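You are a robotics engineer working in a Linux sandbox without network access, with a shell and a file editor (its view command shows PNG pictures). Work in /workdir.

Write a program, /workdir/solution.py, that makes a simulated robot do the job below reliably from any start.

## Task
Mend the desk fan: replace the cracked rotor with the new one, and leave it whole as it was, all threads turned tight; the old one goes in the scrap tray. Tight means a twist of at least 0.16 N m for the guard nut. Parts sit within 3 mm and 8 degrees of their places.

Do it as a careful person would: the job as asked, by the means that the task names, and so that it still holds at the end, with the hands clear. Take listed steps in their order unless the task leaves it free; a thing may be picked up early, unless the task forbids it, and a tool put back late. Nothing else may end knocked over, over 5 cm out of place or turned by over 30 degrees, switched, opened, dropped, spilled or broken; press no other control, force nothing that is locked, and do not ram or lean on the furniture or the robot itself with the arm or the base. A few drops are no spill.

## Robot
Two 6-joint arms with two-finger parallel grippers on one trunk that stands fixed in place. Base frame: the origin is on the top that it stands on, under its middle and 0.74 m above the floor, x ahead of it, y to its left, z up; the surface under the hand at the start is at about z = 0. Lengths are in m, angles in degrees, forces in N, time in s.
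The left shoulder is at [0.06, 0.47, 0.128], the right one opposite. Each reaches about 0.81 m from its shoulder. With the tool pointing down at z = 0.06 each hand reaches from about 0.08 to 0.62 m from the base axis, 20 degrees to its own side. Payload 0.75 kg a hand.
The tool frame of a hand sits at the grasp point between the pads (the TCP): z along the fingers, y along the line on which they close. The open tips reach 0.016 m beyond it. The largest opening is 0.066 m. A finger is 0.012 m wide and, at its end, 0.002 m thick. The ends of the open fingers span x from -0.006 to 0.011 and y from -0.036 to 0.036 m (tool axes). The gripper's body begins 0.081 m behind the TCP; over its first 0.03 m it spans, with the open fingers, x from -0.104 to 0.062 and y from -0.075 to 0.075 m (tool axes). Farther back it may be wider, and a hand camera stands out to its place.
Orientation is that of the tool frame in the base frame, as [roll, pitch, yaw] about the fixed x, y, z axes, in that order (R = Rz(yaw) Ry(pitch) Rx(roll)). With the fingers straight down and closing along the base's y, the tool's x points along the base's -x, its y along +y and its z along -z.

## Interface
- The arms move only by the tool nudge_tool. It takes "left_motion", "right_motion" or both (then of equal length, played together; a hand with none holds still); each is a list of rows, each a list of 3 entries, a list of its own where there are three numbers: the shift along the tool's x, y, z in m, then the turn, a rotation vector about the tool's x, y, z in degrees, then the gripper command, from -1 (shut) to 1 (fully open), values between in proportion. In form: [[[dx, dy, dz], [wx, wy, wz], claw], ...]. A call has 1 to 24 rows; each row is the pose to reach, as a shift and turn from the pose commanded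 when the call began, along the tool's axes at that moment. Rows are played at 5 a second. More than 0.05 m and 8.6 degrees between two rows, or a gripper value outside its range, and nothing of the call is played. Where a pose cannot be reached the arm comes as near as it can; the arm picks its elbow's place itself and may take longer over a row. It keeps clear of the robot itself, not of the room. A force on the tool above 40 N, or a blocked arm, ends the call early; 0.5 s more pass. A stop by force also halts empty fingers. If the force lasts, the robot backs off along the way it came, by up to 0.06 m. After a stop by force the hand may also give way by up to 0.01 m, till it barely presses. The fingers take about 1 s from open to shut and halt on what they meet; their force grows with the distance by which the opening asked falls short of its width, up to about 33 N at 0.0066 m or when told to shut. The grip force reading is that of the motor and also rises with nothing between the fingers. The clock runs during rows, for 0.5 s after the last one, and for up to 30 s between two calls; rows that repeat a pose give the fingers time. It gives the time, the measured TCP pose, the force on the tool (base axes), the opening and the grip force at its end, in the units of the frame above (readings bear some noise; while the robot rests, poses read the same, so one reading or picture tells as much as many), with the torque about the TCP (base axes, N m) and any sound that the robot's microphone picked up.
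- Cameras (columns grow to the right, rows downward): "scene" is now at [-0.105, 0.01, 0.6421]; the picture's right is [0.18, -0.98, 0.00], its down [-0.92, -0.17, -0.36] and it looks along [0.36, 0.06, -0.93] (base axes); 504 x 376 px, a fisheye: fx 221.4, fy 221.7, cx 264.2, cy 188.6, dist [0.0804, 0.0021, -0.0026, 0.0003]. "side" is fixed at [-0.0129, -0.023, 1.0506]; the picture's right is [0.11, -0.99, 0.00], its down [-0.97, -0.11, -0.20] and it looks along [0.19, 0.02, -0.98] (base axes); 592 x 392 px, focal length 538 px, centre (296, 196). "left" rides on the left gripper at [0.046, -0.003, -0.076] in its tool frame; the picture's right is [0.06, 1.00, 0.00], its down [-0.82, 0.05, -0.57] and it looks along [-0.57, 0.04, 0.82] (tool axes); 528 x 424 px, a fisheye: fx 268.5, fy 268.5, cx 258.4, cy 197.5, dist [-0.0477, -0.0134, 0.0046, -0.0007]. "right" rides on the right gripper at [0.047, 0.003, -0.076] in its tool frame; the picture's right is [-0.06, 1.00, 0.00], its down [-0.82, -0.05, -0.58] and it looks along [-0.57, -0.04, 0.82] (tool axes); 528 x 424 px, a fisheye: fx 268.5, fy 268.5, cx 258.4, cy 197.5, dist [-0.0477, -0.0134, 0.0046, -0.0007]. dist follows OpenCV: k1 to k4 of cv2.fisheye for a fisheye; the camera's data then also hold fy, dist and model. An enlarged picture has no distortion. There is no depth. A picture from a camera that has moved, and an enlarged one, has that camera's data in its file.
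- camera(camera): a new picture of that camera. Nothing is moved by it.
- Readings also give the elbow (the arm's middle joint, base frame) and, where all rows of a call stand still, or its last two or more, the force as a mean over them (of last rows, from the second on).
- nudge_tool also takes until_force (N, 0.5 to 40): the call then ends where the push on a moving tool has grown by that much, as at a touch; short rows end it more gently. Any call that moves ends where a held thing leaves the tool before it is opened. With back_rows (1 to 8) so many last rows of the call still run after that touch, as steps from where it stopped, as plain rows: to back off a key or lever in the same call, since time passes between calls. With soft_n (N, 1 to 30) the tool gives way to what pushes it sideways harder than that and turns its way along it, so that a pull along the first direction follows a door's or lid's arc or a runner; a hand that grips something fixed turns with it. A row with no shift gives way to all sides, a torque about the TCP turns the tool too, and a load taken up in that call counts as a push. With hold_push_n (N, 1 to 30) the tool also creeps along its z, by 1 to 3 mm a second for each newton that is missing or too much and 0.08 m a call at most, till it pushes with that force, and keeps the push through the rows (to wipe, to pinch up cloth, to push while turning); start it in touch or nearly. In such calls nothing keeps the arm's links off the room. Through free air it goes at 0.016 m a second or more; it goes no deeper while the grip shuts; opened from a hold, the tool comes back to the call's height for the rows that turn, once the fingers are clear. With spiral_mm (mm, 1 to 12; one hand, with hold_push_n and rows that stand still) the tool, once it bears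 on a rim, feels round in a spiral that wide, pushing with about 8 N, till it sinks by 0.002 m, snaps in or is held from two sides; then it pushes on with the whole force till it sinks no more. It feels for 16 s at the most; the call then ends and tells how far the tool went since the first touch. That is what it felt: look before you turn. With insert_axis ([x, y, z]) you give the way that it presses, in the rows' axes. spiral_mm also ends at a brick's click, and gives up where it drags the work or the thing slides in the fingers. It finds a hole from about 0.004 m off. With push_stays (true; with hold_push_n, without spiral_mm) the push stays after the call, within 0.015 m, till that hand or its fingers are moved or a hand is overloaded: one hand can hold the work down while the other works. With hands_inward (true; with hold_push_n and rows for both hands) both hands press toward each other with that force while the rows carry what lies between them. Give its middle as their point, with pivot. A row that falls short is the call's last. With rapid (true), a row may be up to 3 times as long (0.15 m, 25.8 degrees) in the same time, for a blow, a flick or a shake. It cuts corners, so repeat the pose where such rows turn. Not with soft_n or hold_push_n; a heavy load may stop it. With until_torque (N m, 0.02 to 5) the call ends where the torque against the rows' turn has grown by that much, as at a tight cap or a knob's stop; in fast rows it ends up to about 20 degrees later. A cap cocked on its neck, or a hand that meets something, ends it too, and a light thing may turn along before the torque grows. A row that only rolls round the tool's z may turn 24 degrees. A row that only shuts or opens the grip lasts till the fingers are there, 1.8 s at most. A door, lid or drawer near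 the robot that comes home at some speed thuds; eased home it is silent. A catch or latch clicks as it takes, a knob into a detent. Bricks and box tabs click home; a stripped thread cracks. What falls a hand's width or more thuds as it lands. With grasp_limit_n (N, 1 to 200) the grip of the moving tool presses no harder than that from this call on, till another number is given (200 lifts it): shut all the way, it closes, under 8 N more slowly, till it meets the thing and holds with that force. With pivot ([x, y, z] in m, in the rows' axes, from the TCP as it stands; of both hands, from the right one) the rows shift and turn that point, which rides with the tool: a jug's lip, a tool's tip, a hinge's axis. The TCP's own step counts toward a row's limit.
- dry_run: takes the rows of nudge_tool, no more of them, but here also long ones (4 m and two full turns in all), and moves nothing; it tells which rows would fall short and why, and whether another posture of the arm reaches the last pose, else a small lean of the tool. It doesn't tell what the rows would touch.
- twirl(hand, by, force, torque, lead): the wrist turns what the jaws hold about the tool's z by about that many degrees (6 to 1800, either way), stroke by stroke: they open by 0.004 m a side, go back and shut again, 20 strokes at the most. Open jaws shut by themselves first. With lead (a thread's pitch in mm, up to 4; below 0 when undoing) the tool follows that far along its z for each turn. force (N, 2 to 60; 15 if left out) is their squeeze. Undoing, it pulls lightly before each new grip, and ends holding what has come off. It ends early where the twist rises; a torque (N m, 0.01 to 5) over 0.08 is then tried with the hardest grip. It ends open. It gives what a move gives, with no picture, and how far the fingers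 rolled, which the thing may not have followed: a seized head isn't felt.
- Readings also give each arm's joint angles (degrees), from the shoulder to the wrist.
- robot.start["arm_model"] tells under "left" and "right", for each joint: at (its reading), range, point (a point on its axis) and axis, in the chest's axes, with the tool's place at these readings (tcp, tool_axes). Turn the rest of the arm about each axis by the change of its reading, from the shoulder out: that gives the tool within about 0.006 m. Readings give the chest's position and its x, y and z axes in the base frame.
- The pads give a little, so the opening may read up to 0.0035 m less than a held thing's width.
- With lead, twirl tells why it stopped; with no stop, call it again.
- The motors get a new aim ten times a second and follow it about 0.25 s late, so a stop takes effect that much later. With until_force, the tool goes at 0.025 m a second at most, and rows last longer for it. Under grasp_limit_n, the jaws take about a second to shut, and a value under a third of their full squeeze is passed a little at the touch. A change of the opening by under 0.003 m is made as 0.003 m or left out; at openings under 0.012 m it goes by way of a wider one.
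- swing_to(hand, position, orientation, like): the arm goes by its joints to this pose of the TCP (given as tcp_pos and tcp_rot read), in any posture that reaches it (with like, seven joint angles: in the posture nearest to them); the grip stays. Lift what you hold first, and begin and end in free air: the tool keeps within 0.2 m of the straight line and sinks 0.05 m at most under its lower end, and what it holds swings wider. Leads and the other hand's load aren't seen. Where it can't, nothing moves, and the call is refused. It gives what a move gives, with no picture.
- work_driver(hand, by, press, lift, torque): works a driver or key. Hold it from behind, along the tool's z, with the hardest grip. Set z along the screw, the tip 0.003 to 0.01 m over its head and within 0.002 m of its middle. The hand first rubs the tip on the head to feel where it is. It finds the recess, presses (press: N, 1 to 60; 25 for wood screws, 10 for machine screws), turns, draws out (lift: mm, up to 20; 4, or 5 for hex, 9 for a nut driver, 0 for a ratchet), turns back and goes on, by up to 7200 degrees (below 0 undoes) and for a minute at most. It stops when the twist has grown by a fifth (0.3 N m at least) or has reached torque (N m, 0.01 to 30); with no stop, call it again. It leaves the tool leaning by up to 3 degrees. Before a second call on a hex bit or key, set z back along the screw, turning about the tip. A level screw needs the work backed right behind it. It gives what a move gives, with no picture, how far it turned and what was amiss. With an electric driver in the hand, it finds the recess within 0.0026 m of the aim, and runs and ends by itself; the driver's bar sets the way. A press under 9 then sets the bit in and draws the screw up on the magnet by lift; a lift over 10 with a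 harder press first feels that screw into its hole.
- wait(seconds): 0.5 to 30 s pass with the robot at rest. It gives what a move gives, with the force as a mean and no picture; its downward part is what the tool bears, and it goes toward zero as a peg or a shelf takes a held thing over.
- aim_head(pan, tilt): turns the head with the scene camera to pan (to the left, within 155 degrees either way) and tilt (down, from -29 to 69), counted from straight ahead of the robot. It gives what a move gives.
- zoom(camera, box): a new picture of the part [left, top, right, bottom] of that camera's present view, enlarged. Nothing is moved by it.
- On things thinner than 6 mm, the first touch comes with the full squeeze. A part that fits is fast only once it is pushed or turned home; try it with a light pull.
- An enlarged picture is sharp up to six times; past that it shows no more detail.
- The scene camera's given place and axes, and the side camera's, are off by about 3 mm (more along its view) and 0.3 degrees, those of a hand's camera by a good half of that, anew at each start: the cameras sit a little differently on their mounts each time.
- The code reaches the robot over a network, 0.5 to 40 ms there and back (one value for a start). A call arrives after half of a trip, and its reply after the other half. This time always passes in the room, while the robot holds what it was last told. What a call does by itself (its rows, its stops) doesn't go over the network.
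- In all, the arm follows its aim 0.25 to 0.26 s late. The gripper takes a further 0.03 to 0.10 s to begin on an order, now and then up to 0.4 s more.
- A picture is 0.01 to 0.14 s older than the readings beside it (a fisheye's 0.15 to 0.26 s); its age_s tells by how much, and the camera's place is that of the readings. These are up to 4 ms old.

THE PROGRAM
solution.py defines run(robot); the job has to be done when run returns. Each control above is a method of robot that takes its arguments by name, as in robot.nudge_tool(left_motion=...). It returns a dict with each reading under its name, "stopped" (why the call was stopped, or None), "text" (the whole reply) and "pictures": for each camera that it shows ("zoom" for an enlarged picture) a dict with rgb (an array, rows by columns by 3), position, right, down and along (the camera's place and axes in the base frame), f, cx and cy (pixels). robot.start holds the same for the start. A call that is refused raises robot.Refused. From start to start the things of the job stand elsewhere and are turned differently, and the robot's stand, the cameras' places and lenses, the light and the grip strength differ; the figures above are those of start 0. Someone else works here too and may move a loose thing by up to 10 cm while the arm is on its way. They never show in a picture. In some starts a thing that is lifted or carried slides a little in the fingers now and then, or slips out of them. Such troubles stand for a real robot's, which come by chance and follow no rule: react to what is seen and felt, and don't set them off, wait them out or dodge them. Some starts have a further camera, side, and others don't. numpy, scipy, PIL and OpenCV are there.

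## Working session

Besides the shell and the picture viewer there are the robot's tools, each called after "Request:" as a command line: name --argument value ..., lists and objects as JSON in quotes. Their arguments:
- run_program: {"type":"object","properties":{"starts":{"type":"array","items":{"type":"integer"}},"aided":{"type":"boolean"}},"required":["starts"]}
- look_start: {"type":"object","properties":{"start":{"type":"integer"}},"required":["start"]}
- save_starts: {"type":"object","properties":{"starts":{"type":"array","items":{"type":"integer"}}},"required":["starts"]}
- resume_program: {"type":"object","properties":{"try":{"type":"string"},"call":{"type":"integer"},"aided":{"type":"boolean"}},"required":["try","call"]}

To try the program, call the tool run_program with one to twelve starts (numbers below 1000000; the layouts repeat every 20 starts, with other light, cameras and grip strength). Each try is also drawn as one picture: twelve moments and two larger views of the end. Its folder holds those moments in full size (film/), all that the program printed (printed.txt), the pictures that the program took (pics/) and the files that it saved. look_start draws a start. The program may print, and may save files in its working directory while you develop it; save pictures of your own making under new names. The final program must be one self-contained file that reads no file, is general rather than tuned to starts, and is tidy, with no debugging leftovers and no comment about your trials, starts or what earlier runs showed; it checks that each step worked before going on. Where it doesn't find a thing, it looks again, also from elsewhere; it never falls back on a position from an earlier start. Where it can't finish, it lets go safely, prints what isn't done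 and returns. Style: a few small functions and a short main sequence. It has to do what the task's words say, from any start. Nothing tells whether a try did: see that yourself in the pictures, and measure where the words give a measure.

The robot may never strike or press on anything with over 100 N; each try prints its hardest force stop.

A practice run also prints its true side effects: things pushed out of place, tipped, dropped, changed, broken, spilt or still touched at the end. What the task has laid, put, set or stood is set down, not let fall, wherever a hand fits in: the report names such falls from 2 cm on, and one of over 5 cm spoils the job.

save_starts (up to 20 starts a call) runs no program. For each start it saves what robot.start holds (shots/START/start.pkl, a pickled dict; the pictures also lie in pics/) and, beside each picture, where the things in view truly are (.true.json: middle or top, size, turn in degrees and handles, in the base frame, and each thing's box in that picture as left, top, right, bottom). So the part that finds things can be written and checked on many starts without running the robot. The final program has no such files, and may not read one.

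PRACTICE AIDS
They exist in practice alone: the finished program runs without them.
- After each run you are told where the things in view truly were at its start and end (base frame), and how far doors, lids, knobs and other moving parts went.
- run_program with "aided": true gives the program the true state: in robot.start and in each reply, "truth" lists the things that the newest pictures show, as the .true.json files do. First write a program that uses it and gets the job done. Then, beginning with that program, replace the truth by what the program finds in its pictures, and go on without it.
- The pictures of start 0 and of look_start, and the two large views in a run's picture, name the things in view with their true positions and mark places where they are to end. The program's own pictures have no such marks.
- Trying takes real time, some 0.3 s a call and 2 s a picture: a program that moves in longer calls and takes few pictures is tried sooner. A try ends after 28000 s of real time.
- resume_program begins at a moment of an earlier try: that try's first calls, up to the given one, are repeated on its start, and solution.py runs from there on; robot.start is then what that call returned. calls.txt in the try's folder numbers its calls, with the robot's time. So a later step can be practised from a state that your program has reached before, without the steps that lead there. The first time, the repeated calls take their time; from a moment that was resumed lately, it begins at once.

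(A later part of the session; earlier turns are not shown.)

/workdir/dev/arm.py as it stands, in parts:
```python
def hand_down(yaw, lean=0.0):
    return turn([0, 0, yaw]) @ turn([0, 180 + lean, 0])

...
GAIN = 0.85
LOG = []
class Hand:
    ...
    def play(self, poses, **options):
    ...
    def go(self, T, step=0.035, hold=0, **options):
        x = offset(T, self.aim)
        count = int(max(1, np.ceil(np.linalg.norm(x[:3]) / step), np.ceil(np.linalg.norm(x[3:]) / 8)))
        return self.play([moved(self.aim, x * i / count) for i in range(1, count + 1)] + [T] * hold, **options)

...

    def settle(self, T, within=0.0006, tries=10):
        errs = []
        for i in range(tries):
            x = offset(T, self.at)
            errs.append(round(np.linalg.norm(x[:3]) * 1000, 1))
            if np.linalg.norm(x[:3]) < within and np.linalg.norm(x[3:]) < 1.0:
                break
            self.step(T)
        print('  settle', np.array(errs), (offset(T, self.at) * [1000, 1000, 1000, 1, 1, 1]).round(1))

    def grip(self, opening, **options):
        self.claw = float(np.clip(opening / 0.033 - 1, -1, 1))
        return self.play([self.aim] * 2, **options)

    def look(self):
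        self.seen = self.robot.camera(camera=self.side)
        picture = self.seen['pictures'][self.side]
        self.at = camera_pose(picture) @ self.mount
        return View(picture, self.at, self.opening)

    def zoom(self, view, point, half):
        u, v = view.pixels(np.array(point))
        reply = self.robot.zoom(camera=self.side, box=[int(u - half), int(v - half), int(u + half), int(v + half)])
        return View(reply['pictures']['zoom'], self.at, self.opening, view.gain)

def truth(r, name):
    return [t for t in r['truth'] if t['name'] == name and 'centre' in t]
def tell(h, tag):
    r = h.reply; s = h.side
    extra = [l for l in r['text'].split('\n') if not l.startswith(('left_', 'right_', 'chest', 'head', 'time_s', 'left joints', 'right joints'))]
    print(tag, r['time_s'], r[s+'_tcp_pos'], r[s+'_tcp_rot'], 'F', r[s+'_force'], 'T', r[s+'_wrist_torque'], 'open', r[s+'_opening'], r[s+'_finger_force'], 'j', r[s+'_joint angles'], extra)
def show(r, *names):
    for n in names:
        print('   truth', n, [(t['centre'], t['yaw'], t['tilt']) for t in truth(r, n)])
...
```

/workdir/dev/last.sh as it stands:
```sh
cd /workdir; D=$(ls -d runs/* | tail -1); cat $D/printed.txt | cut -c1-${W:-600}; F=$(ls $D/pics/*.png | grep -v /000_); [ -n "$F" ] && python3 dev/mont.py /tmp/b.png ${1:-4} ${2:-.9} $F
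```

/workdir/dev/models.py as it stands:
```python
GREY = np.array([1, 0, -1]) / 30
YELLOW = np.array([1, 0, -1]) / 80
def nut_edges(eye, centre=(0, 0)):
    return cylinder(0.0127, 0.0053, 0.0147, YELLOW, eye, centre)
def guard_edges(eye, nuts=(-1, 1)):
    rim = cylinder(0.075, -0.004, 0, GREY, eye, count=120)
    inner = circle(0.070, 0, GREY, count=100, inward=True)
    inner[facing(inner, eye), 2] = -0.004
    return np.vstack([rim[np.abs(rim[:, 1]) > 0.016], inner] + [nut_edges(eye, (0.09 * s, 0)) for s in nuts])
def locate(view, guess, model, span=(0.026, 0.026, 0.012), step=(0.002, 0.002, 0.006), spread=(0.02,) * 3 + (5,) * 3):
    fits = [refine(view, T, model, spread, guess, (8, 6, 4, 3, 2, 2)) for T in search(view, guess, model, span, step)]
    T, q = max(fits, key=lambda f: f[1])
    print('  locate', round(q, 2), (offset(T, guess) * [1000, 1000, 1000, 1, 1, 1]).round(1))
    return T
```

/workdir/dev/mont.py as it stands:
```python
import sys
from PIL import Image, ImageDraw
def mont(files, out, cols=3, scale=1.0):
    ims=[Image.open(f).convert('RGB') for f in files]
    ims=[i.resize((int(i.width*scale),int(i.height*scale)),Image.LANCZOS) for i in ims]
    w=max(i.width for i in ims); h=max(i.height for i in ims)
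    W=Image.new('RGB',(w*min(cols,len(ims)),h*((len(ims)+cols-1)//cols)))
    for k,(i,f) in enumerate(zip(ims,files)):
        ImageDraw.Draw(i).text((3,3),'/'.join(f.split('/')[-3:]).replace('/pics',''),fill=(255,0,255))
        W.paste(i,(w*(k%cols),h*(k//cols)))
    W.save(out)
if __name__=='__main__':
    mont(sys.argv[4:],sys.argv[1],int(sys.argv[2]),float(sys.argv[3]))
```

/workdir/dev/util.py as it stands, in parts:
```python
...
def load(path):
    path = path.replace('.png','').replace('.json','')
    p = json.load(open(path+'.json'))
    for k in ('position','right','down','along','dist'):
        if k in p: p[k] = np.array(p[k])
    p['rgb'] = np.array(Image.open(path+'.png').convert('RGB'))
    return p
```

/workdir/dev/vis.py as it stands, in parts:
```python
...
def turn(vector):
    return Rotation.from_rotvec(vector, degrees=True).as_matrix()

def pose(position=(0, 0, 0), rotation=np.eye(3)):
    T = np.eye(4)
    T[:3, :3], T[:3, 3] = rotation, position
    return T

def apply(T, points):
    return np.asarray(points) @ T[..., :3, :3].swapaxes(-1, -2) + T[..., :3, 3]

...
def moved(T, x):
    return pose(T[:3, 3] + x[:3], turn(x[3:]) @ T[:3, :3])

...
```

Request:
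run_program --starts '[3]'

```text
start 3: the program ran to its end; ended at 150 s after 127 calls; force stops 0; side effects: none; picture: runs/007_start3/film.png
truly, at the start (base frame, m): desk fan middle [0.201, -0.033, 0.053], turned -74.0 degrees; fan guard middle [0.201, -0.033, 0.104], turned -74.0 degrees; new rotor middle [0.147, -0.27, 0.014], turned -13.0 degrees; guard nut middle [0.177, 0.054, 0.106], turned -74.0 degrees; guard nut middle [0.226, -0.119, 0.106], turned -74.0 degrees; cracked rotor middle [0.2, -0.035, 0.078], turned -74.0 degrees; scrap tray top [0.199, 0.239, 0.004], turned -123.0 degrees; leaflet middle [0.51, 0.028, 0.133], turned -97.0 degrees; scrap tray middle [0.199, 0.239, 0.015], turned -123.0 degrees
truly, at the end (base frame, m): desk fan middle [0.201, -0.033, 0.053], turned -74.0 degrees; fan guard middle [0.201, -0.033, 0.104], turned -74.0 degrees; new rotor middle [0.147, -0.27, 0.014], turned -13.0 degrees; guard nut middle [0.177, 0.054, 0.106], turned -74.0 degrees; guard nut middle [0.226, -0.119, 0.106], turned -74.0 degrees; cracked rotor middle [0.2, -0.035, 0.078], turned -74.0 degrees; scrap tray top [0.199, 0.239, 0.004], turned -123.0 degrees; scrap tray middle [0.199, 0.239, 0.015], turned -123.0 degrees; leaflet middle [0.51, 0.028, 0.133], turned -97.0 degrees
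  settle [12.6  0.6] [ 0.3  0.5 -0.1 -0.   0.4  0.2]
  settle [9.6 3.7 1.8 1.5 0.7 1.7 1.  1.2 0.4] [-0.1 -0.2 -0.3  0.1  0.8 -0. ]
  settle [5.7 2.6 1.  1.1 1.1 0.9 1.5 1.4 1.2 1. ] [-0.3 -1.2 -1.6 -0.   0.6 -0.3]
  settle [6.3 1.9 1.  0.9 0.9 0.9 0.4] [-0.2 -0.2  0.3  0.1  0.5 -0.1]
  settle [8.9 1.2 1.  1.4 1.2 1.1 0.6] [ 0.2 -0.3  0.4 -0.   0.6 -0. ]
  settle [5.2 2.5 2.  1.  2.5 1.5 1.7 1.  0.9 0.8] [-0.7  0.3  1.7 -0.2  0.5 -0. ]
  settle [4.  0.6 0.9 1.  1.1 0.3] [-0.3 -0.   0.1 -0.2  0.4 -0.2]
  settle [5.7 2.4 0.7 0.6 0.7 1.  2.  2.  0.8 2.7] [-0.8  0.8 -1.3 -0.4  0.2 -0.2]
  settle [3.8 1.5 1.3 1.5 0.7 1.7 2.7 1.4 1.8 0.7] [-0.7  0.1 -1.1  0.2  0.8  0.2]
  settle [5.1 2.8 2.4 3.1 0.6 0.6 0.7 0.4] [-0.2  0.3  0.3  0.   0.4 -0.1]
  settle [7.3 2.  0.7 0.3] [ 0.  -0.2  0.2  0.3  0.  -0.2]
  settle [1.8 1.9 0.4] [ 0.4  0.2 -0.   0.3  0.2 -0.2]
  settle [6.1 2.8 0.7 1.  1.9 0.6] [-0.4 -0.1  0.4  0.   0.8 -0.3]
  settle [5.4 0.9 1.  0.4] [ 0.1  0.2  0.4  0.6  0.3 -0. ]
  settle [2.8 1.2 1.6 2.6 2.  1.  2.1 2.  0.9 0.9] [ 0.6 -0.1 -0.3  0.8 -0.   0.1]
  settle [5.2 1.3 0.7 0.6] [-0.6  0.   0.1  0.3  0.1  0.2]
  settle [8.7 2.1 2.6 2.3 1.4 3.6 1.7 1.5 1.3 1.5] [-0.3 -0.4 -1.2  0.3  0.5  0.1]
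  settle [7.1 2.  0.6 0.3] [0.3 0.1 0.1 0.4 0.5 0.1]
  settle [6.6 9.1 5.  1.7 1.  0.5] [-0.2 -0.4  0.   0.3 -0.3  0.2]
  settle [4.7 3.2 0.2] [-0.1  0.  -0.2 -0.   0.1  0.2]
```

```bash
bash /workdir/dev/last.sh; cd /workdir; python3 -c "
import pickle,glob,numpy as np
np.set_printoptions(precision=2,suppress=True,linewidth=200)
L=np.array(pickle.load(open(sorted(glob.glob('runs/*/log.pkl'))[-1],'rb')))
for j in range(5):
  for sg in (1,-1):
    m=(L[:,3,j]*sg>.1); print(j,sg,m.sum(),'lag after move',np.percentile(L[m,4,j],[0,25,50,75,100]) if m.any() else '', 'stuck', np.percentile(L[(L[:,0,j]*sg>0)&(L[:,3,j]*sg<.03),4,j],[0,50,100]) if ((L[:,0,j]*sg>0)&(L[:,3,j]*sg<.03)).any() else '')
for r in L[:16]: print(r[0][:5],r[3][:5],r[4][:5])
"
```

```text
  settle [12.6  0.6] [ 0.3  0.5 -0.1 -0.   0.4  0.2]
  settle [9.6 3.7 1.8 1.5 0.7 1.7 1.  1.2 0.4] [-0.1 -0.2 -0.3  0.1  0.8 -0. ]
  settle [5.7 2.6 1.  1.1 1.1 0.9 1.5 1.4 1.2 1. ] [-0.3 -1.2 -1.6 -0.   0.6 -0.3]
  settle [6.3 1.9 1.  0.9 0.9 0.9 0.4] [-0.2 -0.2  0.3  0.1  0.5 -0.1]
  settle [8.9 1.2 1.  1.4 1.2 1.1 0.6] [ 0.2 -0.3  0.4 -0.   0.6 -0. ]
  settle [5.2 2.5 2.  1.  2.5 1.5 1.7 1.  0.9 0.8] [-0.7  0.3  1.7 -0.2  0.5 -0. ]
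  settle [4.  0.6 0.9 1.  1.1 0.3] [-0.3 -0.   0.1 -0.2  0.4 -0.2]
  settle [5.7 2.4 0.7 0.6 0.7 1.  2.  2.  0.8 2.7] [-0.8  0.8 -1.3 -0.4  0.2 -0.2]
  settle [3.8 1.5 1.3 1.5 0.7 1.7 2.7 1.4 1.8 0.7] [-0.7  0.1 -1.1  0.2  0.8  0.2]
  settle [5.1 2.8 2.4 3.1 0.6 0.6 0.7 0.4] [-0.2  0.3  0.3  0.   0.4 -0.1]
  settle [7.3 2.  0.7 0.3] [ 0.  -0.2  0.2  0.3  0.  -0.2]
  settle [1.8 1.9 0.4] [ 0.4  0.2 -0.   0.3  0.2 -0.2]
  settle [6.1 2.8 0.7 1.  1.9 0.6] [-0.4 -0.1  0.4  0.   0.8 -0.3]
  settle [5.4 0.9 1.  0.4] [ 0.1  0.2  0.4  0.6  0.3 -0. ]
  settle [2.8 1.2 1.6 2.6 2.  1.  2.1 2.  0.9 0.9] [ 0.6 -0.1 -0.3  0.8 -0.   0.1]
  settle [5.2 1.3 0.7 0.6] [-0.6  0.   0.1  0.3  0.1  0.2]
  settle [8.7 2.1 2.6 2.3 1.4 3.6 1.7 1.5 1.3 1.5] [-0.3 -0.4 -1.2  0.3  0.5  0.1]
  settle [7.1 2.  0.6 0.3] [0.3 0.1 0.1 0.4 0.5 0.1]
  settle [6.6 9.1 5.  1.7 1.  0.5] [-0.2 -0.4  0.   0.3 -0.3  0.2]
  settle [4.7 3.2 0.2] [-0.1  0.  -0.2 -0.   0.1  0.2]
0 1 20 lag after move [-0.08  0.    0.08  0.1   0.26] stuck [0.11 0.16 0.32]
0 -1 22 lag after move [-0.46 -0.28 -0.2  -0.15 -0.05] stuck [-0.34 -0.2  -0.13]
1 1 12 lag after move [-0.26  0.26  0.45  0.95  1.11] stuck 
1 -1 8 lag after move [-2.37 -1.   -0.34 -0.1   0.48] stuck 
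2 1 42 lag after move [-0.71  0.14  0.28  0.52  0.95] stuck [0.4  0.57 1.09]
2 -1 41 lag after move [-0.76 -0.48 -0.33 -0.07  1.09] stuck [-0.71 -0.53 -0.34]
3 1 17 lag after move [0.05 0.3  0.4  0.49 0.76] stuck [0.33 0.56 0.64]
3 -1 31 lag after move [0.15 0.22 0.25 0.29 0.47] stuck 
4 1 45 lag after move [-0.48  0.    0.16  0.38  0.75] stuck [0.29 0.41 0.85]
4 -1 45 lag after move [-0.72 -0.43 -0.27 -0.08  0.17] stuck [-0.56 -0.47 -0.37]
[ 0.33  1.88 -0.93  0.35 -0.84] [ 0.56  1.87 -0.93 -0.   -0.94] [ 0.02  1.11 -0.76  0.64 -0.11]
[ 0.18 -1.32  0.54  0.35  0.87] [ 0.3  -0.75  0.43  0.06  0.83] [-0.05 -1.17  0.33  0.69  0.16]
[-0.12 -0.57  0.1   0.29  0.05] [ 0.03 -0.71  0.31  0.06  0.27] [-0.23 -0.94  0.09  0.63  0.02]
[-0.04  0.    0.    0.   -0.49] [-0.06 -0.05  0.11 -0.38 -0.57] [-0.2  -0.43 -0.05  0.47 -0.1 ]
[ 0.2   0.   -0.04  0.    0.  ] [ 0.31  0.   -0.04 -0.38 -0.15] [-0.04 -0.43 -0.3   0.47  0.05]
[-0.39  0.    0.    0.99  0.14] [-0.06 -0.02 -0.06  0.73  0.36] [-0.37 -0.41 -0.12  0.56  0.  ]
[-0.21  0.    0.08  0.   -0.26] [-0.21  0.02 -0.03 -0.19  0.07] [-0.27 -0.43  0.4   0.28 -0.54]
[ 0.09  0.    0.08  0.   -0.28] [ 0.02 -0.03  0.07 -0.16 -0.19] [ 0.16 -0.4   0.4   0.25 -0.59]
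[ 0.15  0.    0.06  0.   -0.15] [ 0.2  -0.08  0.11 -0.16 -0.19] [ 0.08 -0.32  0.34  0.25 -0.53]
[-0.92  0.82 -0.53  0.77  0.08] [-0.54  0.4  -0.06  0.51 -0.09] [-0.34  1.1  -0.69  0.39  0.41]
[-0.25  0.    0.13  0.   -0.62] [-0.2   0.01  0.21  0.   -0.54] [-0.32  0.47  0.19  0.09 -0.23]
[-0.06  0.   -0.11  0.   -0.05] [-0.09 -0.02  0.05 -0.19 -0.28] [-0.26  0.49 -0.44  0.28 -0.01]
[ 0.12  0.   -0.13  0.    0.19] [ 0.    0.02 -0.02  0.    0.  ] [ 0.2   0.46 -0.53  0.09  0.41]
[ 0.12  0.   -0.13  0.    0.21] [ 0.18  0.04 -0.06 -0.    0.02] [ 0.12  0.42 -0.57  0.09  0.57]
[-0.06  0.   -0.13  0.    0.28] [-0.   -0.05 -0.21 -0.16  0.73] [-0.15  0.47 -0.48  0.25  0.08]
[-0.27  0.    0.14  0.6  -0.53] [-0.18 -0.05  0.14  0.29 -0.19] [-0.19  0.52  0.28  0.48 -0.51]
```

```bash
cd /workdir; python3 - <<'EOF'
s=open('dev/arm.py').read()
s=s.replace("    def grip(",'''    def roll(self, degrees, advance=0.0, rate=20, **options):
        count = int(np.ceil(abs(degrees) / rate))
        return self.play([self.aim @ pose([0, 0, advance * i / count], turn([0, 0, degrees * i / count])) for i in range(1, count + 1)], **options)

    def grip(''').replace("within=0.0006, tries=10","within=0.001, tries=6")
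open('dev/arm.py','w').write(s)
EOF
cat > dev/e1.py <<'EOF'
def run(robot):
    L, R = Hand(robot, 'left'), Hand(robot, 'right')
    t = truth(robot.start, 'desk fan')[0]
    fan = pose([*t['centre'][:2], 0.099], turn([0, 0, t['yaw']]))
    L.go(pose([.3, .3, .25], hand_down(0)))
    H = R
    grasp = lambda z: pose([.09, 0, z], hand_down(180))
    H.go(fan @ grasp(.05))
    fan = locate(H.look(), fan, guard_edges)
    H.settle(fan @ grasp(.04))
    fan = locate(H.look(), fan, guard_edges)
    H.grip(.04)
    H.settle(fan @ grasp(.020))
    v = H.look(); fan = locate(v, fan, guard_edges)
    H.settle(fan @ grasp(.020))
    tell(H, 'before')
    H.roll(90); tell(H, 'wound')
    for i in range(7):
        H.grip(0); tell(H, 'shut')
        H.roll(-30, 0, rate=8); tell(H, 'turn1')
        H.roll(-150, -0.0007); tell(H, 'turn')
        H.look(); show(H.seen, 'guard nut', 'desk fan')
        H.grip(0.038)
        H.roll(180)
EOF
cat dev/vis.py dev/arm.py dev/models.py dev/e1.py > solution.py
```

```text
(no output)
```

Request:
run_program --starts '[1]' --aided true

```text
start 1: the program ran to its end; ended at 72 s after 54 calls; force stops 0; side effects: none; picture: runs/008_start1/film.png
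truly, at the start (base frame, m): desk fan middle [0.292, 0.001, 0.053], turned -127.0 degrees; fan guard middle [0.292, 0.001, 0.104], turned -127.0 degrees; new rotor middle [0.252, -0.238, 0.014], turned -105.0 degrees; guard nut middle [0.346, 0.073, 0.106], turned -127.0 degrees; guard nut middle [0.237, -0.07, 0.106], turned -127.0 degrees; cracked rotor middle [0.289, 0.001, 0.078], turned -127.0 degrees; scrap tray top [0.26, 0.326, 0.004], turned -105.0 degrees; scrap tray middle [0.26, 0.326, 0.015], turned -105.0 degrees; leaflet middle [0.596, 0.017, 0.133], turned -92.0 degrees
truly, at the end (base frame, m): desk fan middle [0.29, 0.001, 0.053], turned -127.0 degrees; fan guard middle [0.29, 0.001, 0.104], turned -127.0 degrees; new rotor middle [0.252, -0.238, 0.014], turned -105.0 degrees; guard nut middle [0.345, 0.073, 0.106], turned -127.0 degrees; guard nut middle [0.236, -0.07, 0.11], turned 48.0 degrees; cracked rotor middle [0.288, 0.001, 0.078], turned -127.0 degrees; scrap tray top [0.26, 0.326, 0.004], turned -105.0 degrees; scrap tray middle [0.26, 0.326, 0.015], turned -105.0 degrees; leaflet middle [0.596, 0.017, 0.133], turned -92.0 degrees
 -0.3, 146.0] F [1.5, 2.6, 1.6] T [0.02, 0.12, -0.02] open 0.0248 33.1 j [66.4, 17.9, 0.0, 86.0, 0.5, 76.9, 100.2] []
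turn1 41.8 [0.2333, -0.0689, 0.1232] [-179.3, -0.8, 175.8] F [-4.7, -9.9, 0.7] T [0.54, -0.39, -0.07] open 0.0248 33.4 j [66.4, 17.9, 0.0, 86.0, 0.6, 77.0, 70.4] []
turn 44.0 [0.2336, -0.0689, 0.1235] [179.0, 0.4, -34.9] F [-2.3, -6.8, 1.1] T [0.11, -0.21, -0.03] open 0.0248 32.9 j [66.3, 17.9, 0.0, 86.0, 0.6, 77.1, -79.0] []
   truth guard nut [([0.345, 0.073, 0.106], -127.0, 0), ([0.236, -0.07, 0.108], -130.0, 0)]
   truth desk fan [([0.291, 0.001, 0.053], -127.0, 0)]
shut 48.9 [0.2328, -0.0683, 0.1241] [-179.0, -0.4, 146.3] F [-0.2, 1.5, 1.5] T [-0.07, -0.19, -0.05] open 0.0248 32.8 j [66.5, 17.9, 0.0, 85.8, 0.6, 77.1, 100.0] []
turn1 50.2 [0.2327, -0.0686, 0.1241] [-179.3, -0.9, 175.5] F [1.8, 3.3, 5.5] T [0.32, -0.08, -0.09] open 0.0248 32.8 j [66.4, 17.9, 0.0, 85.8, 0.7, 77.2, 70.7] []
turn 52.4 [0.2339, -0.069, 0.1243] [179.0, 0.1, -34.5] F [2.3, 3.6, 3.8] T [-0.16, -0.04, -0.05] open 0.0248 32.5 j [66.4, 17.9, 0.0, 85.8, 0.3, 77.2, -79.2] []
   truth guard nut [([0.345, 0.073, 0.106], -127.0, 0), ([0.236, -0.07, 0.109], 50.0, 0)]
   truth desk fan [([0.291, 0.001, 0.053], -127.0, 0)]
shut 57.1 [0.2329, -0.0683, 0.124] [-179.0, -0.5, 146.3] F [-1.4, -0.2, -0.3] T [0.08, -0.18, 0.02] open 0.0248 32.8 j [66.4, 17.9, 0.0, 85.9, 0.7, 77.1, 99.9] []
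turn1 58.4 [0.2328, -0.0686, 0.1241] [-179.3, -0.8, 175.7] F [-5.2, -11.0, -0.7] T [0.61, -0.41, -0.06] open 0.0248 32.9 j [66.5, 17.9, 0.0, 85.9, 0.6, 77.2, 70.6] []
turn 60.6 [0.2336, -0.0691, 0.1246] [179.0, 0.2, -34.7] F [-2.9, -7.3, 0.2] T [-0.03, -0.11, -0.08] open 0.0248 33.1 j [66.4, 17.9, 0.0, 85.8, 0.4, 77.3, -79.1] []
   truth guard nut [([0.345, 0.073, 0.106], -127.0, 0), ([0.236, -0.07, 0.109], -131.0, 0)]
   truth desk fan [([0.29, 0.001, 0.053], -127.0, 0)]
shut 65.3 [0.2332, -0.0685, 0.1248] [-178.9, -0.4, 146.3] F [-2.5, -6.8, 0.0] T [0.35, -0.3, 0.06] open 0.0248 32.8 j [66.4, 18.0, 0.0, 85.7, 0.6, 77.4, 99.9] []
turn1 66.6 [0.2332, -0.0685, 0.1248] [-179.3, -0.9, 175.9] F [3.3, 7.5, 4.3] T [-0.19, -0.11, -0.05] open 0.0248 33.5 j [66.4, 17.9, 0.0, 85.7, 0.6, 77.4, 70.3] []
turn 68.8 [0.2331, -0.0684, 0.1251] [179.0, 0.3, -34.7] F [-2.3, -3.7, 0.4] T [0.29, -0.12, -0.08] open 0.0248 33.0 j [66.4, 17.9, 0.0, 85.6, 0.5, 77.4, -79.1] []
   truth guard nut [([0.345, 0.073, 0.106], -127.0, 0), ([0.236, -0.07, 0.11], 47.0, 0)]
   truth desk fan [([0.291, 0.001, 0.053], -127.0, 0)]
```

```bash
bash /workdir/dev/last.sh 5 .7
```

```text
  locate 0.74 [-12.    6.9  -2.3   0.1   1.3   4.5]
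  settle [9.3 1.4 0.8] [ 0.4 -0.4  0.5  0.3  0.2  0. ]
  locate 0.71 [ 4.7 -0.4  2.5  0.2 -0.4 -1.7]
  settle [18.3  1.6  0.8] [-0.8  0.2 -0.3 -0.1  0.4 -0.3]
  locate 0.75 [-0.9 -2.3  1.8 -0.6 -0.   0.2]
  settle [3.5 0.5] [-0.4 -0.   0.3  0.  -0.  -0.1]
before 12.2 [0.2342, -0.0693, 0.1218] [179.5, -0.7, -123.9] F [-4.4, -13.2, -3.6] T [0.39, -0.13, 0.06] open 0.04 0.1 j [66.2, 17.8, 0.0, 86.5, 0.6, 76.4, 9.9] []
wound 13.8 [0.2331, -0.0685, 0.1223] [-179.2, -0.5, 147.1] F [-2.9, -6.5, -1.0] T [0.11, -0.18, 0.06] open 0.04 0.0 j [66.4, 17.8, 0.0, 86.3, 0.7, 76.5, 99.1] []
shut 15.1 [0.2338, -0.0683, 0.1222] [-179.4, -0.4, 146.4] F [0.2, -1.2, 3.5] T [-0.22, 0.21, 0.06] open 0.0248 32.9 j [66.4, 17.8, 0.0, 86.3, 0.6, 76.4, 99.8] []
turn1 16.5 [0.2337, -0.0686, 0.1223] [-179.6, -0.7, 175.7] F [-3.6, -6.5, 0.9] T [0.52, -0.39, -0.05] open 0.0248 33.4 j [66.4, 17.8, 0.0, 86.3, 0.6, 76.5, 70.5] []
turn 18.6 [0.2347, -0.0694, 0.1226] [179.2, 0.2, -34.7] F [-2.3, -7.8, -5.0] T [0.32, -0.18, -0.06] open 0.0248 32.8 j [66.3, 17.8, 0.0, 86.3, 0.3, 76.6, -79.2] []
   truth guard nut [([0.345, 0.073, 0.106], -127.0, 0), ([0.237, -0.071, 0.107], 52.0, 0)]
   truth desk fan [([0.291, 0.001, 0.053], -127.0, 0)]
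shut 23.6 [0.2329, -0.0685, 0.1226] [-179.2, -0.4, 146.3] F [-0.7, -3.0, -0.4] T [-0.2, -0.02, 0.07] open 0.0248 33.3 j [66.4, 17.9, 0.0, 86.2, 0.6, 76.7, 99.9] []
turn1 24.9 [0.2328, -0.0689, 0.1227] [-179.4, -0.8, 175.8] F [-2.6, -6.7, 2.6] T [0.48, -0.36, -0.02] open 0.0248 33.1 j [66.4, 17.9, 0.0, 86.2, 0.6, 76.8, 70.4] []
turn 27.1 [0.2347, -0.0696, 0.1227] [179.1, 0.0, -34.7] F [3.1, 7.1, 7.3] T [-0.23, 0.04, -0.11] open 0.0248 33.3 j [66.3, 17.9, 0.0, 86.1, 0.1, 76.8, -79.1] []
   truth guard nut [([0.345, 0.073, 0.106], -127.0, 0), ([0.237, -0.071, 0.107], -129.0, 0)]
   truth desk fan [([0.291, 0.001, 0.053], -127.0, 0)]
shut 31.8 [0.2335, -0.069, 0.123] [-179.0, -0.3, 146.1] F [-3.5, -9.2, 0.3] T [0.43, -0.04, 0.0] open 0.0248 32.4 j [66.4, 17.9, 0.0, 86.1, 0.6, 76.9, 100.1] []
turn1 33.3 [0.233, -0.0688, 0.1231] [-179.3, -0.9, 175.8] F [-3.6, -8.3, 0.1] T [0.48, -0.13, -0.03] open 0.0248 33.5 j [66.4, 17.9, 0.0, 86.0, 0.7, 77.0, 70.3] []
turn 35.5 [0.2339, -0.0691, 0.1235] [179.0, 0.3, -34.6] F [-2.6, -5.0, 0.2] T [-0.1, -0.05, -0.07] open 0.0248 33.4 j [66.3, 17.9, 0.0, 86.0, 0.5, 77.0, -79.2] []
   truth guard nut [([0.345, 0.073, 0.106], -127.0, 0), ([0.236, -0.071, 0.108], 51.0, 0)]
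   truth desk fan [([0.291, 0.001, 0.053], -127.0, 0)]
shut 40.4 [0.2334, -0.0688, 0.1231] [-179.0, -0.3, 146.0] F [1.5, 2.6, 1.6] T [0.02, 0.12, -0.02] open 0.0248 33.1 j [66.4, 17.9, 0.0, 86.0, 0.5, 76.9, 100.2] []
turn1 41.8 [0.2333, -0.0689, 0.1232] [-179.3, -0.8, 175.8] F [-4.7, -9.9, 0.7] T [0.54, -0.39, -0.07] open 0.0248 33.4 j [66.4, 17.9, 0.0, 86.0, 0.6, 77.0, 70.4] []
turn 44.0 [0.2336, -0.0689, 0.1235] [179.0, 0.4, -34.9] F [-2.3, -6.8, 1.1] T [0.11, -0.21, -0.03] open 0.0248 32.9 j [66.3, 17.9, 0.0, 86.0, 0.6, 77.1, -79.0] []
   truth guard nut [([0.345, 0.073, 0.106], -127.0, 0), ([0.236, -0.07, 0.108], -130.0, 0)]
   truth desk fan [([0.291, 0.001, 0.053], -127.0, 0)]
shut 48.9 [0.2328, -0.0683, 0.1241] [-179.0, -0.4, 146.3] F [-0.2, 1.5, 1.5] T [-0.07, -0.19, -0.05] open 0.0248 32.8 j [66.5, 17.9, 0.0, 85.8, 0.6, 77.1, 100.0] []
turn1 50.2 [0.2327, -0.0686, 0.1241] [-179.3, -0.9, 175.5] F [1.8, 3.3, 5.5] T [0.32, -0.08, -0.09] open 0.0248 32.8 j [66.4, 17.9, 0.0, 85.8, 0.7, 77.2, 70.7] []
turn 52.4 [0.2339, -0.069, 0.1243] [179.0, 0.1, -34.5] F [2.3, 3.6, 3.8] T [-0.16, -0.04, -0.05] open 0.0248 32.5 j [66.4, 17.9, 0.0, 85.8, 0.3, 77.2, -79.2] []
   truth guard nut [([0.345, 0.073, 0.106], -127.0, 0), ([0.236, -0.07, 0.109], 50.0, 0)]
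   truth desk fan [([0.291, 0.001, 0.053], -127.0, 0)]
shut 57.1 [0.2329, -0.0683, 0.124] [-179.0, -0.5, 146.3] F [-1.4, -0.2, -0.3] T [0.08, -0.18, 0.02] open 0.0248 32.8 j [66.4, 17.9, 0.0, 85.9, 0.7, 77.1, 99.9] []
turn1 58.4 [0.2328, -0.0686, 0.1241] [-179.3, -0.8, 175.7] F [-5.2, -11.0, -0.7] T [0.61, -0.41, -0.06] open 0.0248 32.9 j [66.5, 17.9, 0.0, 85.9, 0.6, 77.2, 70.6] []
turn 60.6 [0.2336, -0.0691, 0.1246] [179.0, 0.2, -34.7] F [-2.9, -7.3, 0.2] T [-0.03, -0.11, -0.08] open 0.0248 33.1 j [66.4, 17.9, 0.0, 85.8, 0.4, 77.3, -79.1] []
   truth guard nut [([0.345, 0.073, 0.106], -127.0, 0), ([0.236, -0.07, 0.109], -131.0, 0)]
   truth desk fan [([0.29, 0.001, 0.053], -127.0, 0)]
shut 65.3 [0.2332, -0.0685, 0.1248] [-178.9, -0.4, 146.3] F [-2.5, -6.8, 0.0] T [0.35, -0.3, 0.06] open 0.0248 32.8 j [66.4, 18.0, 0.0, 85.7, 0.6, 77.4, 99.9] []
turn1 66.6 [0.2332, -0.0685, 0.1248] [-179.3, -0.9, 175.9] F [3.3, 7.5, 4.3] T [-0.19, -0.11, -0.05] open 0.0248 33.5 j [66.4, 17.9, 0.0, 85.7, 0.6, 77.4, 70.3] []
turn 68.8 [0.2331, -0.0684, 0.1251] [179.0, 0.3, -34.7] F [-2.3, -3.7, 0.4] T [0.29, -0.12, -0.08] open 0.0248 33.0 j [66.4, 17.9, 0.0, 85.6, 0.5, 77.4, -79.1] []
   truth guard nut [([0.345, 0.073, 0.106], -127.0, 0), ([0.236, -0.07, 0.11], 47.0, 0)]
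   truth desk fan [([0.291, 0.001, 0.053], -127.0, 0)]
```

View /tmp/b.png

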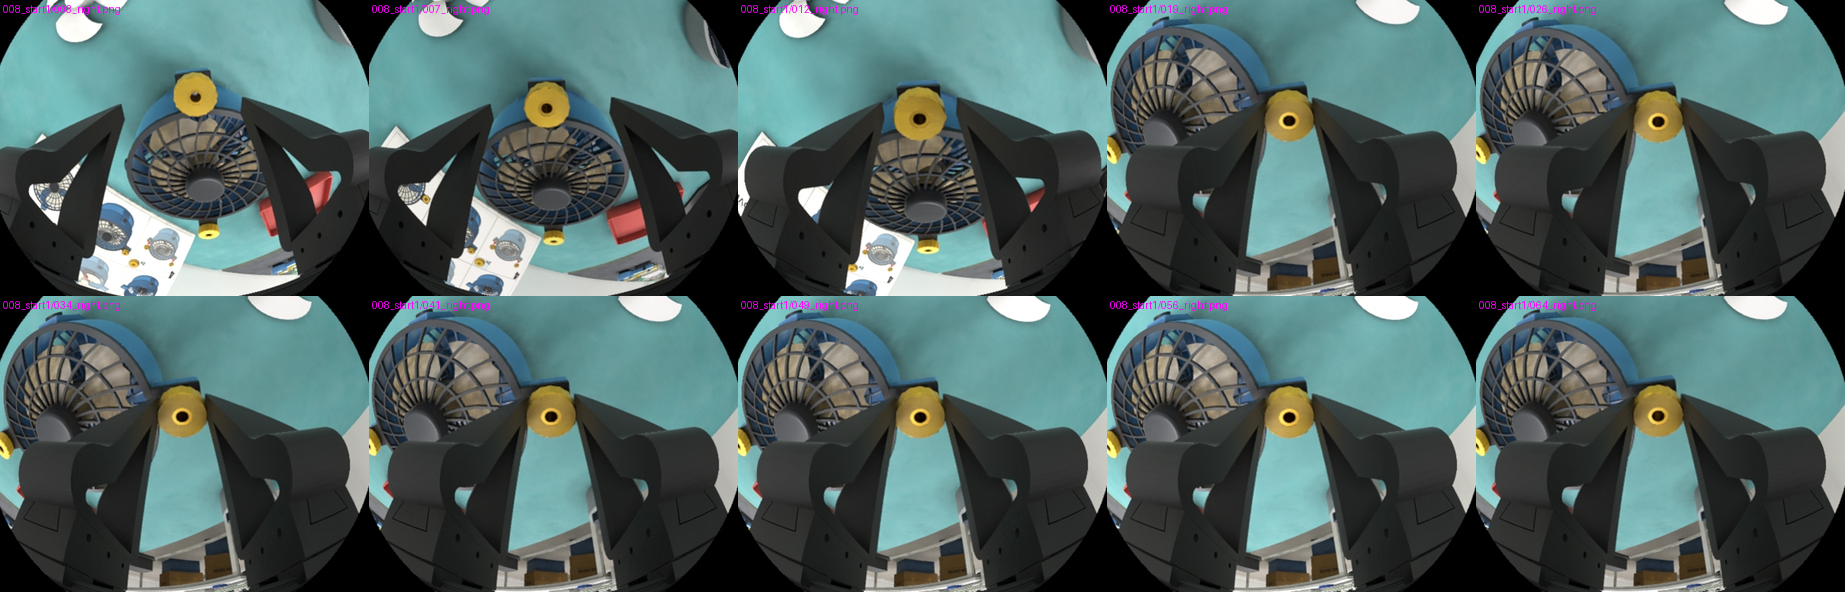

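```bash
cd /workdir; cat > dev/e1.py <<'EOF'
def run(robot):
    L, R = Hand(robot, 'left'), Hand(robot, 'right')
    t = truth(robot.start, 'desk fan')[0]
    fan0 = pose([*t['centre'][:2], 0.099], turn([0, 0, t['yaw']]))
    L.go(pose([.3, .3, .25], hand_down(0)))
    for H, s, nuts in ((R, 1, (-1, 1)), (L, -1, (-1,))):
        model = lambda eye: guard_edges(eye, nuts)
        grasp = lambda z: pose([.09*s, 0, z], hand_down(90+90*s))
        if s < 0: grasp = lambda z: pose([.09*s, 0, z], hand_down(60))
        H.go(fan0 @ grasp(.05))
        fan = locate(H.look(), fan0, model)
        H.settle(fan @ grasp(.04))
        fan = locate(H.look(), fan, model)
        H.grip(.04)
        H.settle(fan @ grasp(.020))
        v = H.look(); fan = locate(v, fan, model)
        H.settle(fan @ grasp(.020))
        print(H.joints)
        H.roll(90)
        for i in range(16):
            H.grip(0)
            H.roll(-180, -0.0005)
            if i > 6 and s > 0:
                H.look(); print(i, H.at[2,3].round(4), H.reply[H.side+'_wrist_torque'][2], [(t['centre'], t['yaw'], t['tilt']) for t in truth(H.seen, 'guard nut') if np.linalg.norm(t['centre']-H.at[:3,3])<.03], H.reply.get('sound'))
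            if i == 15: break
            H.grip(0.036)
            H.roll(180)
        H.roll(90)
        H.go(moved(H.aim, np.r_[0,0,.03,0,0,0]), step=.005)
        v = H.look(); show(H.seen, 'guard nut', 'desk fan')
        H.zoom(v, apply(fan, [.09*s,0,.003]), 60)
        spot = pose([.14, -.13*s, .06], H.aim[:3,:3])
        H.go(moved(spot, np.r_[0,0,.1,0,0,0])); H.go(spot)
        H.go(moved(spot, np.r_[0,0,-.06,0,0,0]), step=.004, until_force=6); tell(H, 'down')
        H.grip(.05); H.go(moved(spot, np.r_[0,0,.0,0,0,0])); H.look(); show(H.seen, 'guard nut')
        H.go(moved(spot, np.r_[0,0,.15,0,0,0]))
        H.go(pose([.3, -.3*s, .25], hand_down(0)))
EOF
sed -i "s/        print('  settle'/        if V: print('  settle'/; s/^LOG = \[\]/LOG = []; V = 0/" dev/arm.py
cat dev/vis.py dev/arm.py dev/models.py dev/e1.py > solution.py
cat > dev/pics.sh <<'EOF'
cd /workdir; D=$(ls -d runs/* | tail -1); F=$(ls $D/pics/*.png | grep -v /000_ | tail -${3:-12}); python3 dev/mont.py /tmp/b.png ${1:-4} ${2:-.9} $F
EOF
```

```text
(no output)
```

Request:
run_program --starts '[1]' --aided true

```text
start 1: the program ran to its end; ended at 298 s after 200 calls; force stops 2, the hardest at 61 N; side effects: none; picture: runs/009_start1/film.png
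truly, at the start (base frame, m): desk fan middle [0.292, 0.001, 0.053], turned -127.0 degrees; fan guard middle [0.292, 0.001, 0.104], turned -127.0 degrees; new rotor middle [0.252, -0.238, 0.014], turned -105.0 degrees; guard nut middle [0.346, 0.073, 0.106], turned -127.0 degrees; guard nut middle [0.237, -0.07, 0.106], turned -127.0 degrees; cracked rotor middle [0.289, 0.001, 0.078], turned -127.0 degrees; scrap tray top [0.26, 0.326, 0.004], turned -105.0 degrees; scrap tray middle [0.26, 0.326, 0.015], turned -105.0 degrees; leaflet middle [0.596, 0.017, 0.133], turned -92.0 degrees
truly, at the end (base frame, m): desk fan middle [0.232, 0.135, 0.053], turned 16.0 degrees; fan guard middle [0.232, 0.134, 0.104], turned 16.0 degrees; new rotor middle [0.252, -0.238, 0.014], turned -105.0 degrees; guard nut middle [0.145, 0.11, 0.112], turned 26.0 degrees; guard nut middle [0.144, -0.13, 0.008], turned 127.0 degrees; cracked rotor middle [0.234, 0.134, 0.078], turned 16.0 degrees; scrap tray top [0.26, 0.326, 0.004], turned -105.0 degrees; scrap tray middle [0.26, 0.326, 0.015], turned -105.0 degrees; leaflet middle [0.596, 0.017, 0.133], turned -92.0 degrees
0)] None
8 0.1222 -0.06 [([0.235, -0.071, 0.111], 44.0, 0)] None
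9 0.1227 -0.06 [([0.235, -0.071, 0.111], -139.0, 0)] None
10 0.1231 -0.07 [([0.235, -0.071, 0.112], 39.0, 0)] None
11 0.1232 -0.07 [([0.235, -0.071, 0.112], -142.0, 0)] None
12 0.1243 -0.02 [([0.236, -0.071, 0.113], 37.0, 3)] None
13 0.1247 -0.05 [([0.235, -0.071, 0.113], -143.0, 3)] None
14 0.1256 -0.01 [([0.236, -0.072, 0.114], 37.0, 3)] None
15 0.1252 -0.02 [([0.235, -0.072, 0.113], -144.0, 3)] None
   truth guard nut [([0.334, 0.079, 0.106], -123.0, 0), ([0.235, -0.072, 0.134], 127.0, 3)]
   truth desk fan [([0.285, 0.004, 0.053], -123.0, 0)]
STOP right stopped in row 14 (right hand): the force on the tool changed by as much as was asked; the commanded pose now lies on the row's line, as far along as the tool got
down 141.4 [0.1414, -0.1284, 0.0196] [179.9, -0.1, -124.0] F [-0.2, -0.3, -2.6] T [0.47, -0.1, 0.02] open 0.024 33.1 j [76.5, 11.8, 0.0, 117.6, 0.2, 50.7, 20.3] ["stopped in row 14 (right hand): the force on the tool changed by as much as was asked; the commanded pose now lies on the row's line, as far along as the tool got"]
   truth guard nut [([0.334, 0.079, 0.106], -123.0, 0), ([0.144, -0.13, 0.008], 127.0, 0)]
  locate 0.77 [-12.2  -9.3   0.7  -1.9   1.3   4.6]
  locate 0.75 [ 1.7  6.9  2.9 -0.   0.1  1.9]
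  locate 0.7 [ 1.2  0.5 -0.1  0.   0.2  0. ]
[54.8, 25.0, 0.0, 75.7, 2.2, 79.1, -5.8]
   truth guard nut [([0.333, 0.073, 0.131], 26.0, 8), ([0.144, -0.13, 0.008], 127.0, 0)]
   truth desk fan [([0.392, 0.129, 0.061], 46.0, 8)]
STOP left stopped in row 3 (left hand): the force on the tool passed its limit at 50 N (the readings are from after the stop); the commanded pose is now the measured one
STOP left stopped in row 3 (left hand): the force on the tool changed by as much as was asked; the commanded pose now lies on the row's line, as far along as the tool got
down 292.6 [0.1338, 0.1225, 0.127] [-176.9, 2.9, 118.7] F [-3.2, 7.2, -3.7] T [-0.35, -0.16, 0.03] open 0.0132 33.6 j [76.8, 0.2, 0.0, 109.6, 2.4, 66.7, 14.4] ['stops so far: 1, the hardest at 50 N', "stopped in row 3 (left hand): the force on the tool changed by as much as was asked; the commanded pose now lies on the row's line, as far along as the tool got"]
STOP left stopped in row 2 (left hand): the force on the tool passed its limit at 61 N (the readings are from after the stop); the commanded pose is now the measured one
   truth guard nut [([0.145, 0.11, 0.112], 26.0, 0), ([0.144, -0.13, 0.008], 127.0, 0)]
```

```bash
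bash /workdir/dev/pics.sh 5 .75 10
```

```text
(no output)
```

View /tmp/b.png

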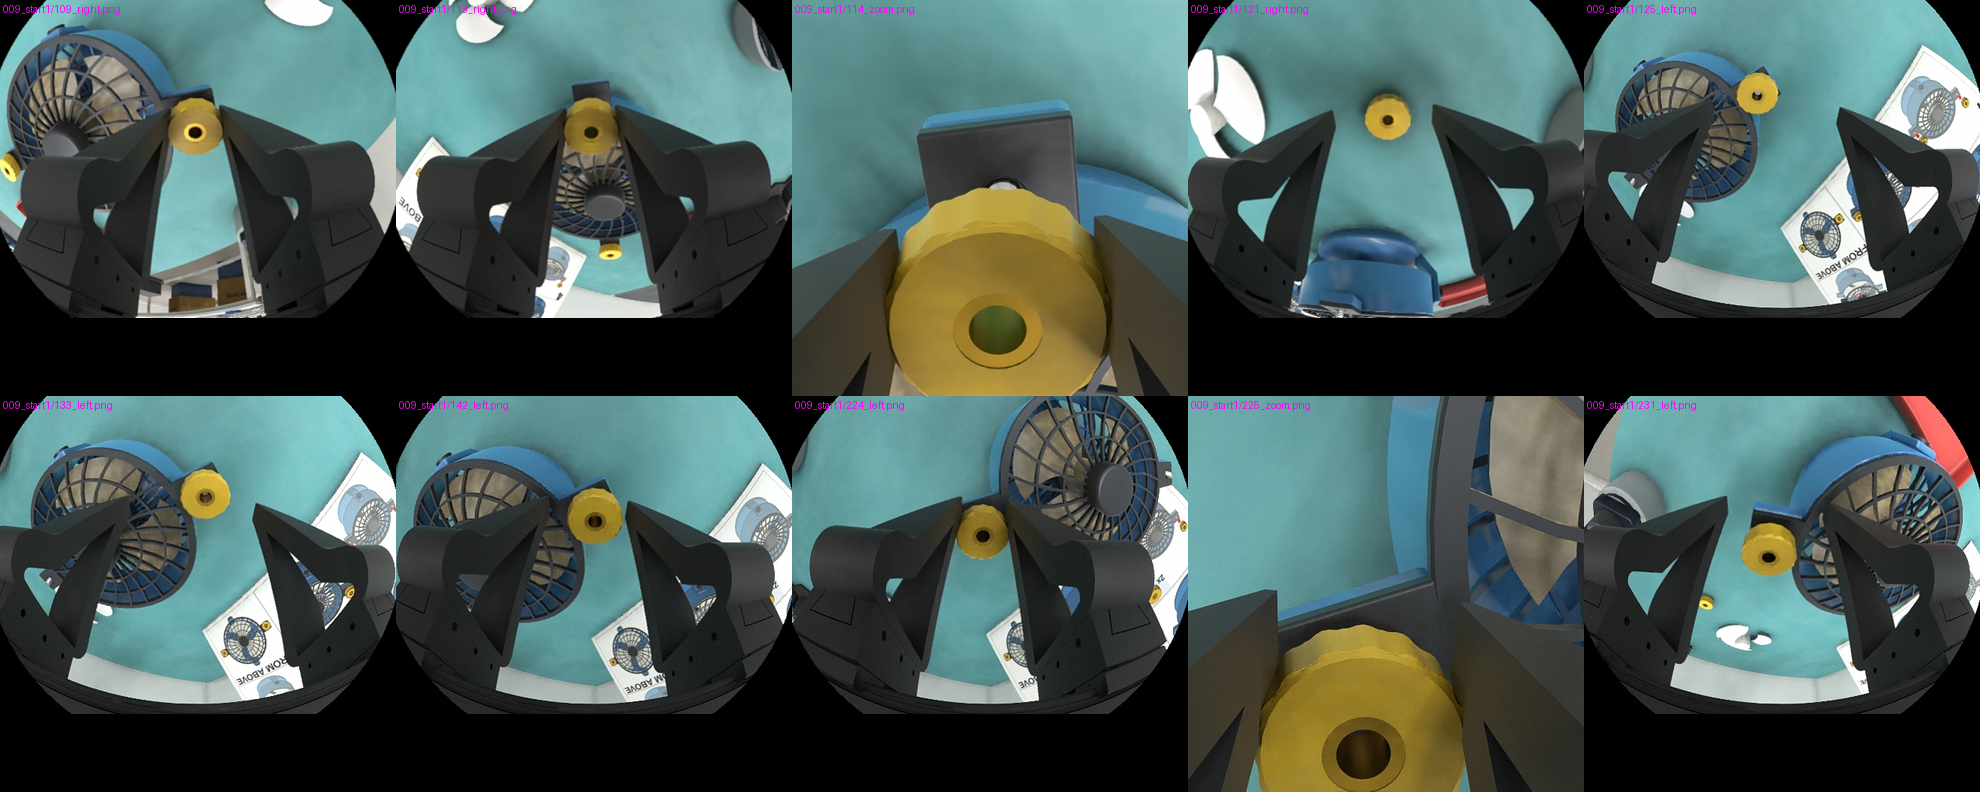

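```bash
cd /workdir; D=runs/009_start1; python3 dev/mont.py /tmp/b.png 4 .8 $(ls $D/film/*.png | tail -8); sed -n 1,8p $D/printed.txt
```

```text
  locate 0.75 [-13.    6.4  -4.4  -0.    1.4   4.9]
  locate 0.67 [ 5.8  0.2  4.7  0.5 -0.7 -1.6]
  locate 0.73 [-1.  -2.5  2.1 -0.8 -0.  -0.3]
[66.4, 17.6, 0.0, 86.9, 0.5, 76.1, 9.9]
7 0.1222 -0.08 [([0.235, -0.072, 0.11], -134.0, 0)] None
8 0.1222 -0.06 [([0.235, -0.071, 0.111], 44.0, 0)] None
9 0.1227 -0.06 [([0.235, -0.071, 0.111], -139.0, 0)] None
10 0.1231 -0.07 [([0.235, -0.071, 0.112], 39.0, 0)] None
```

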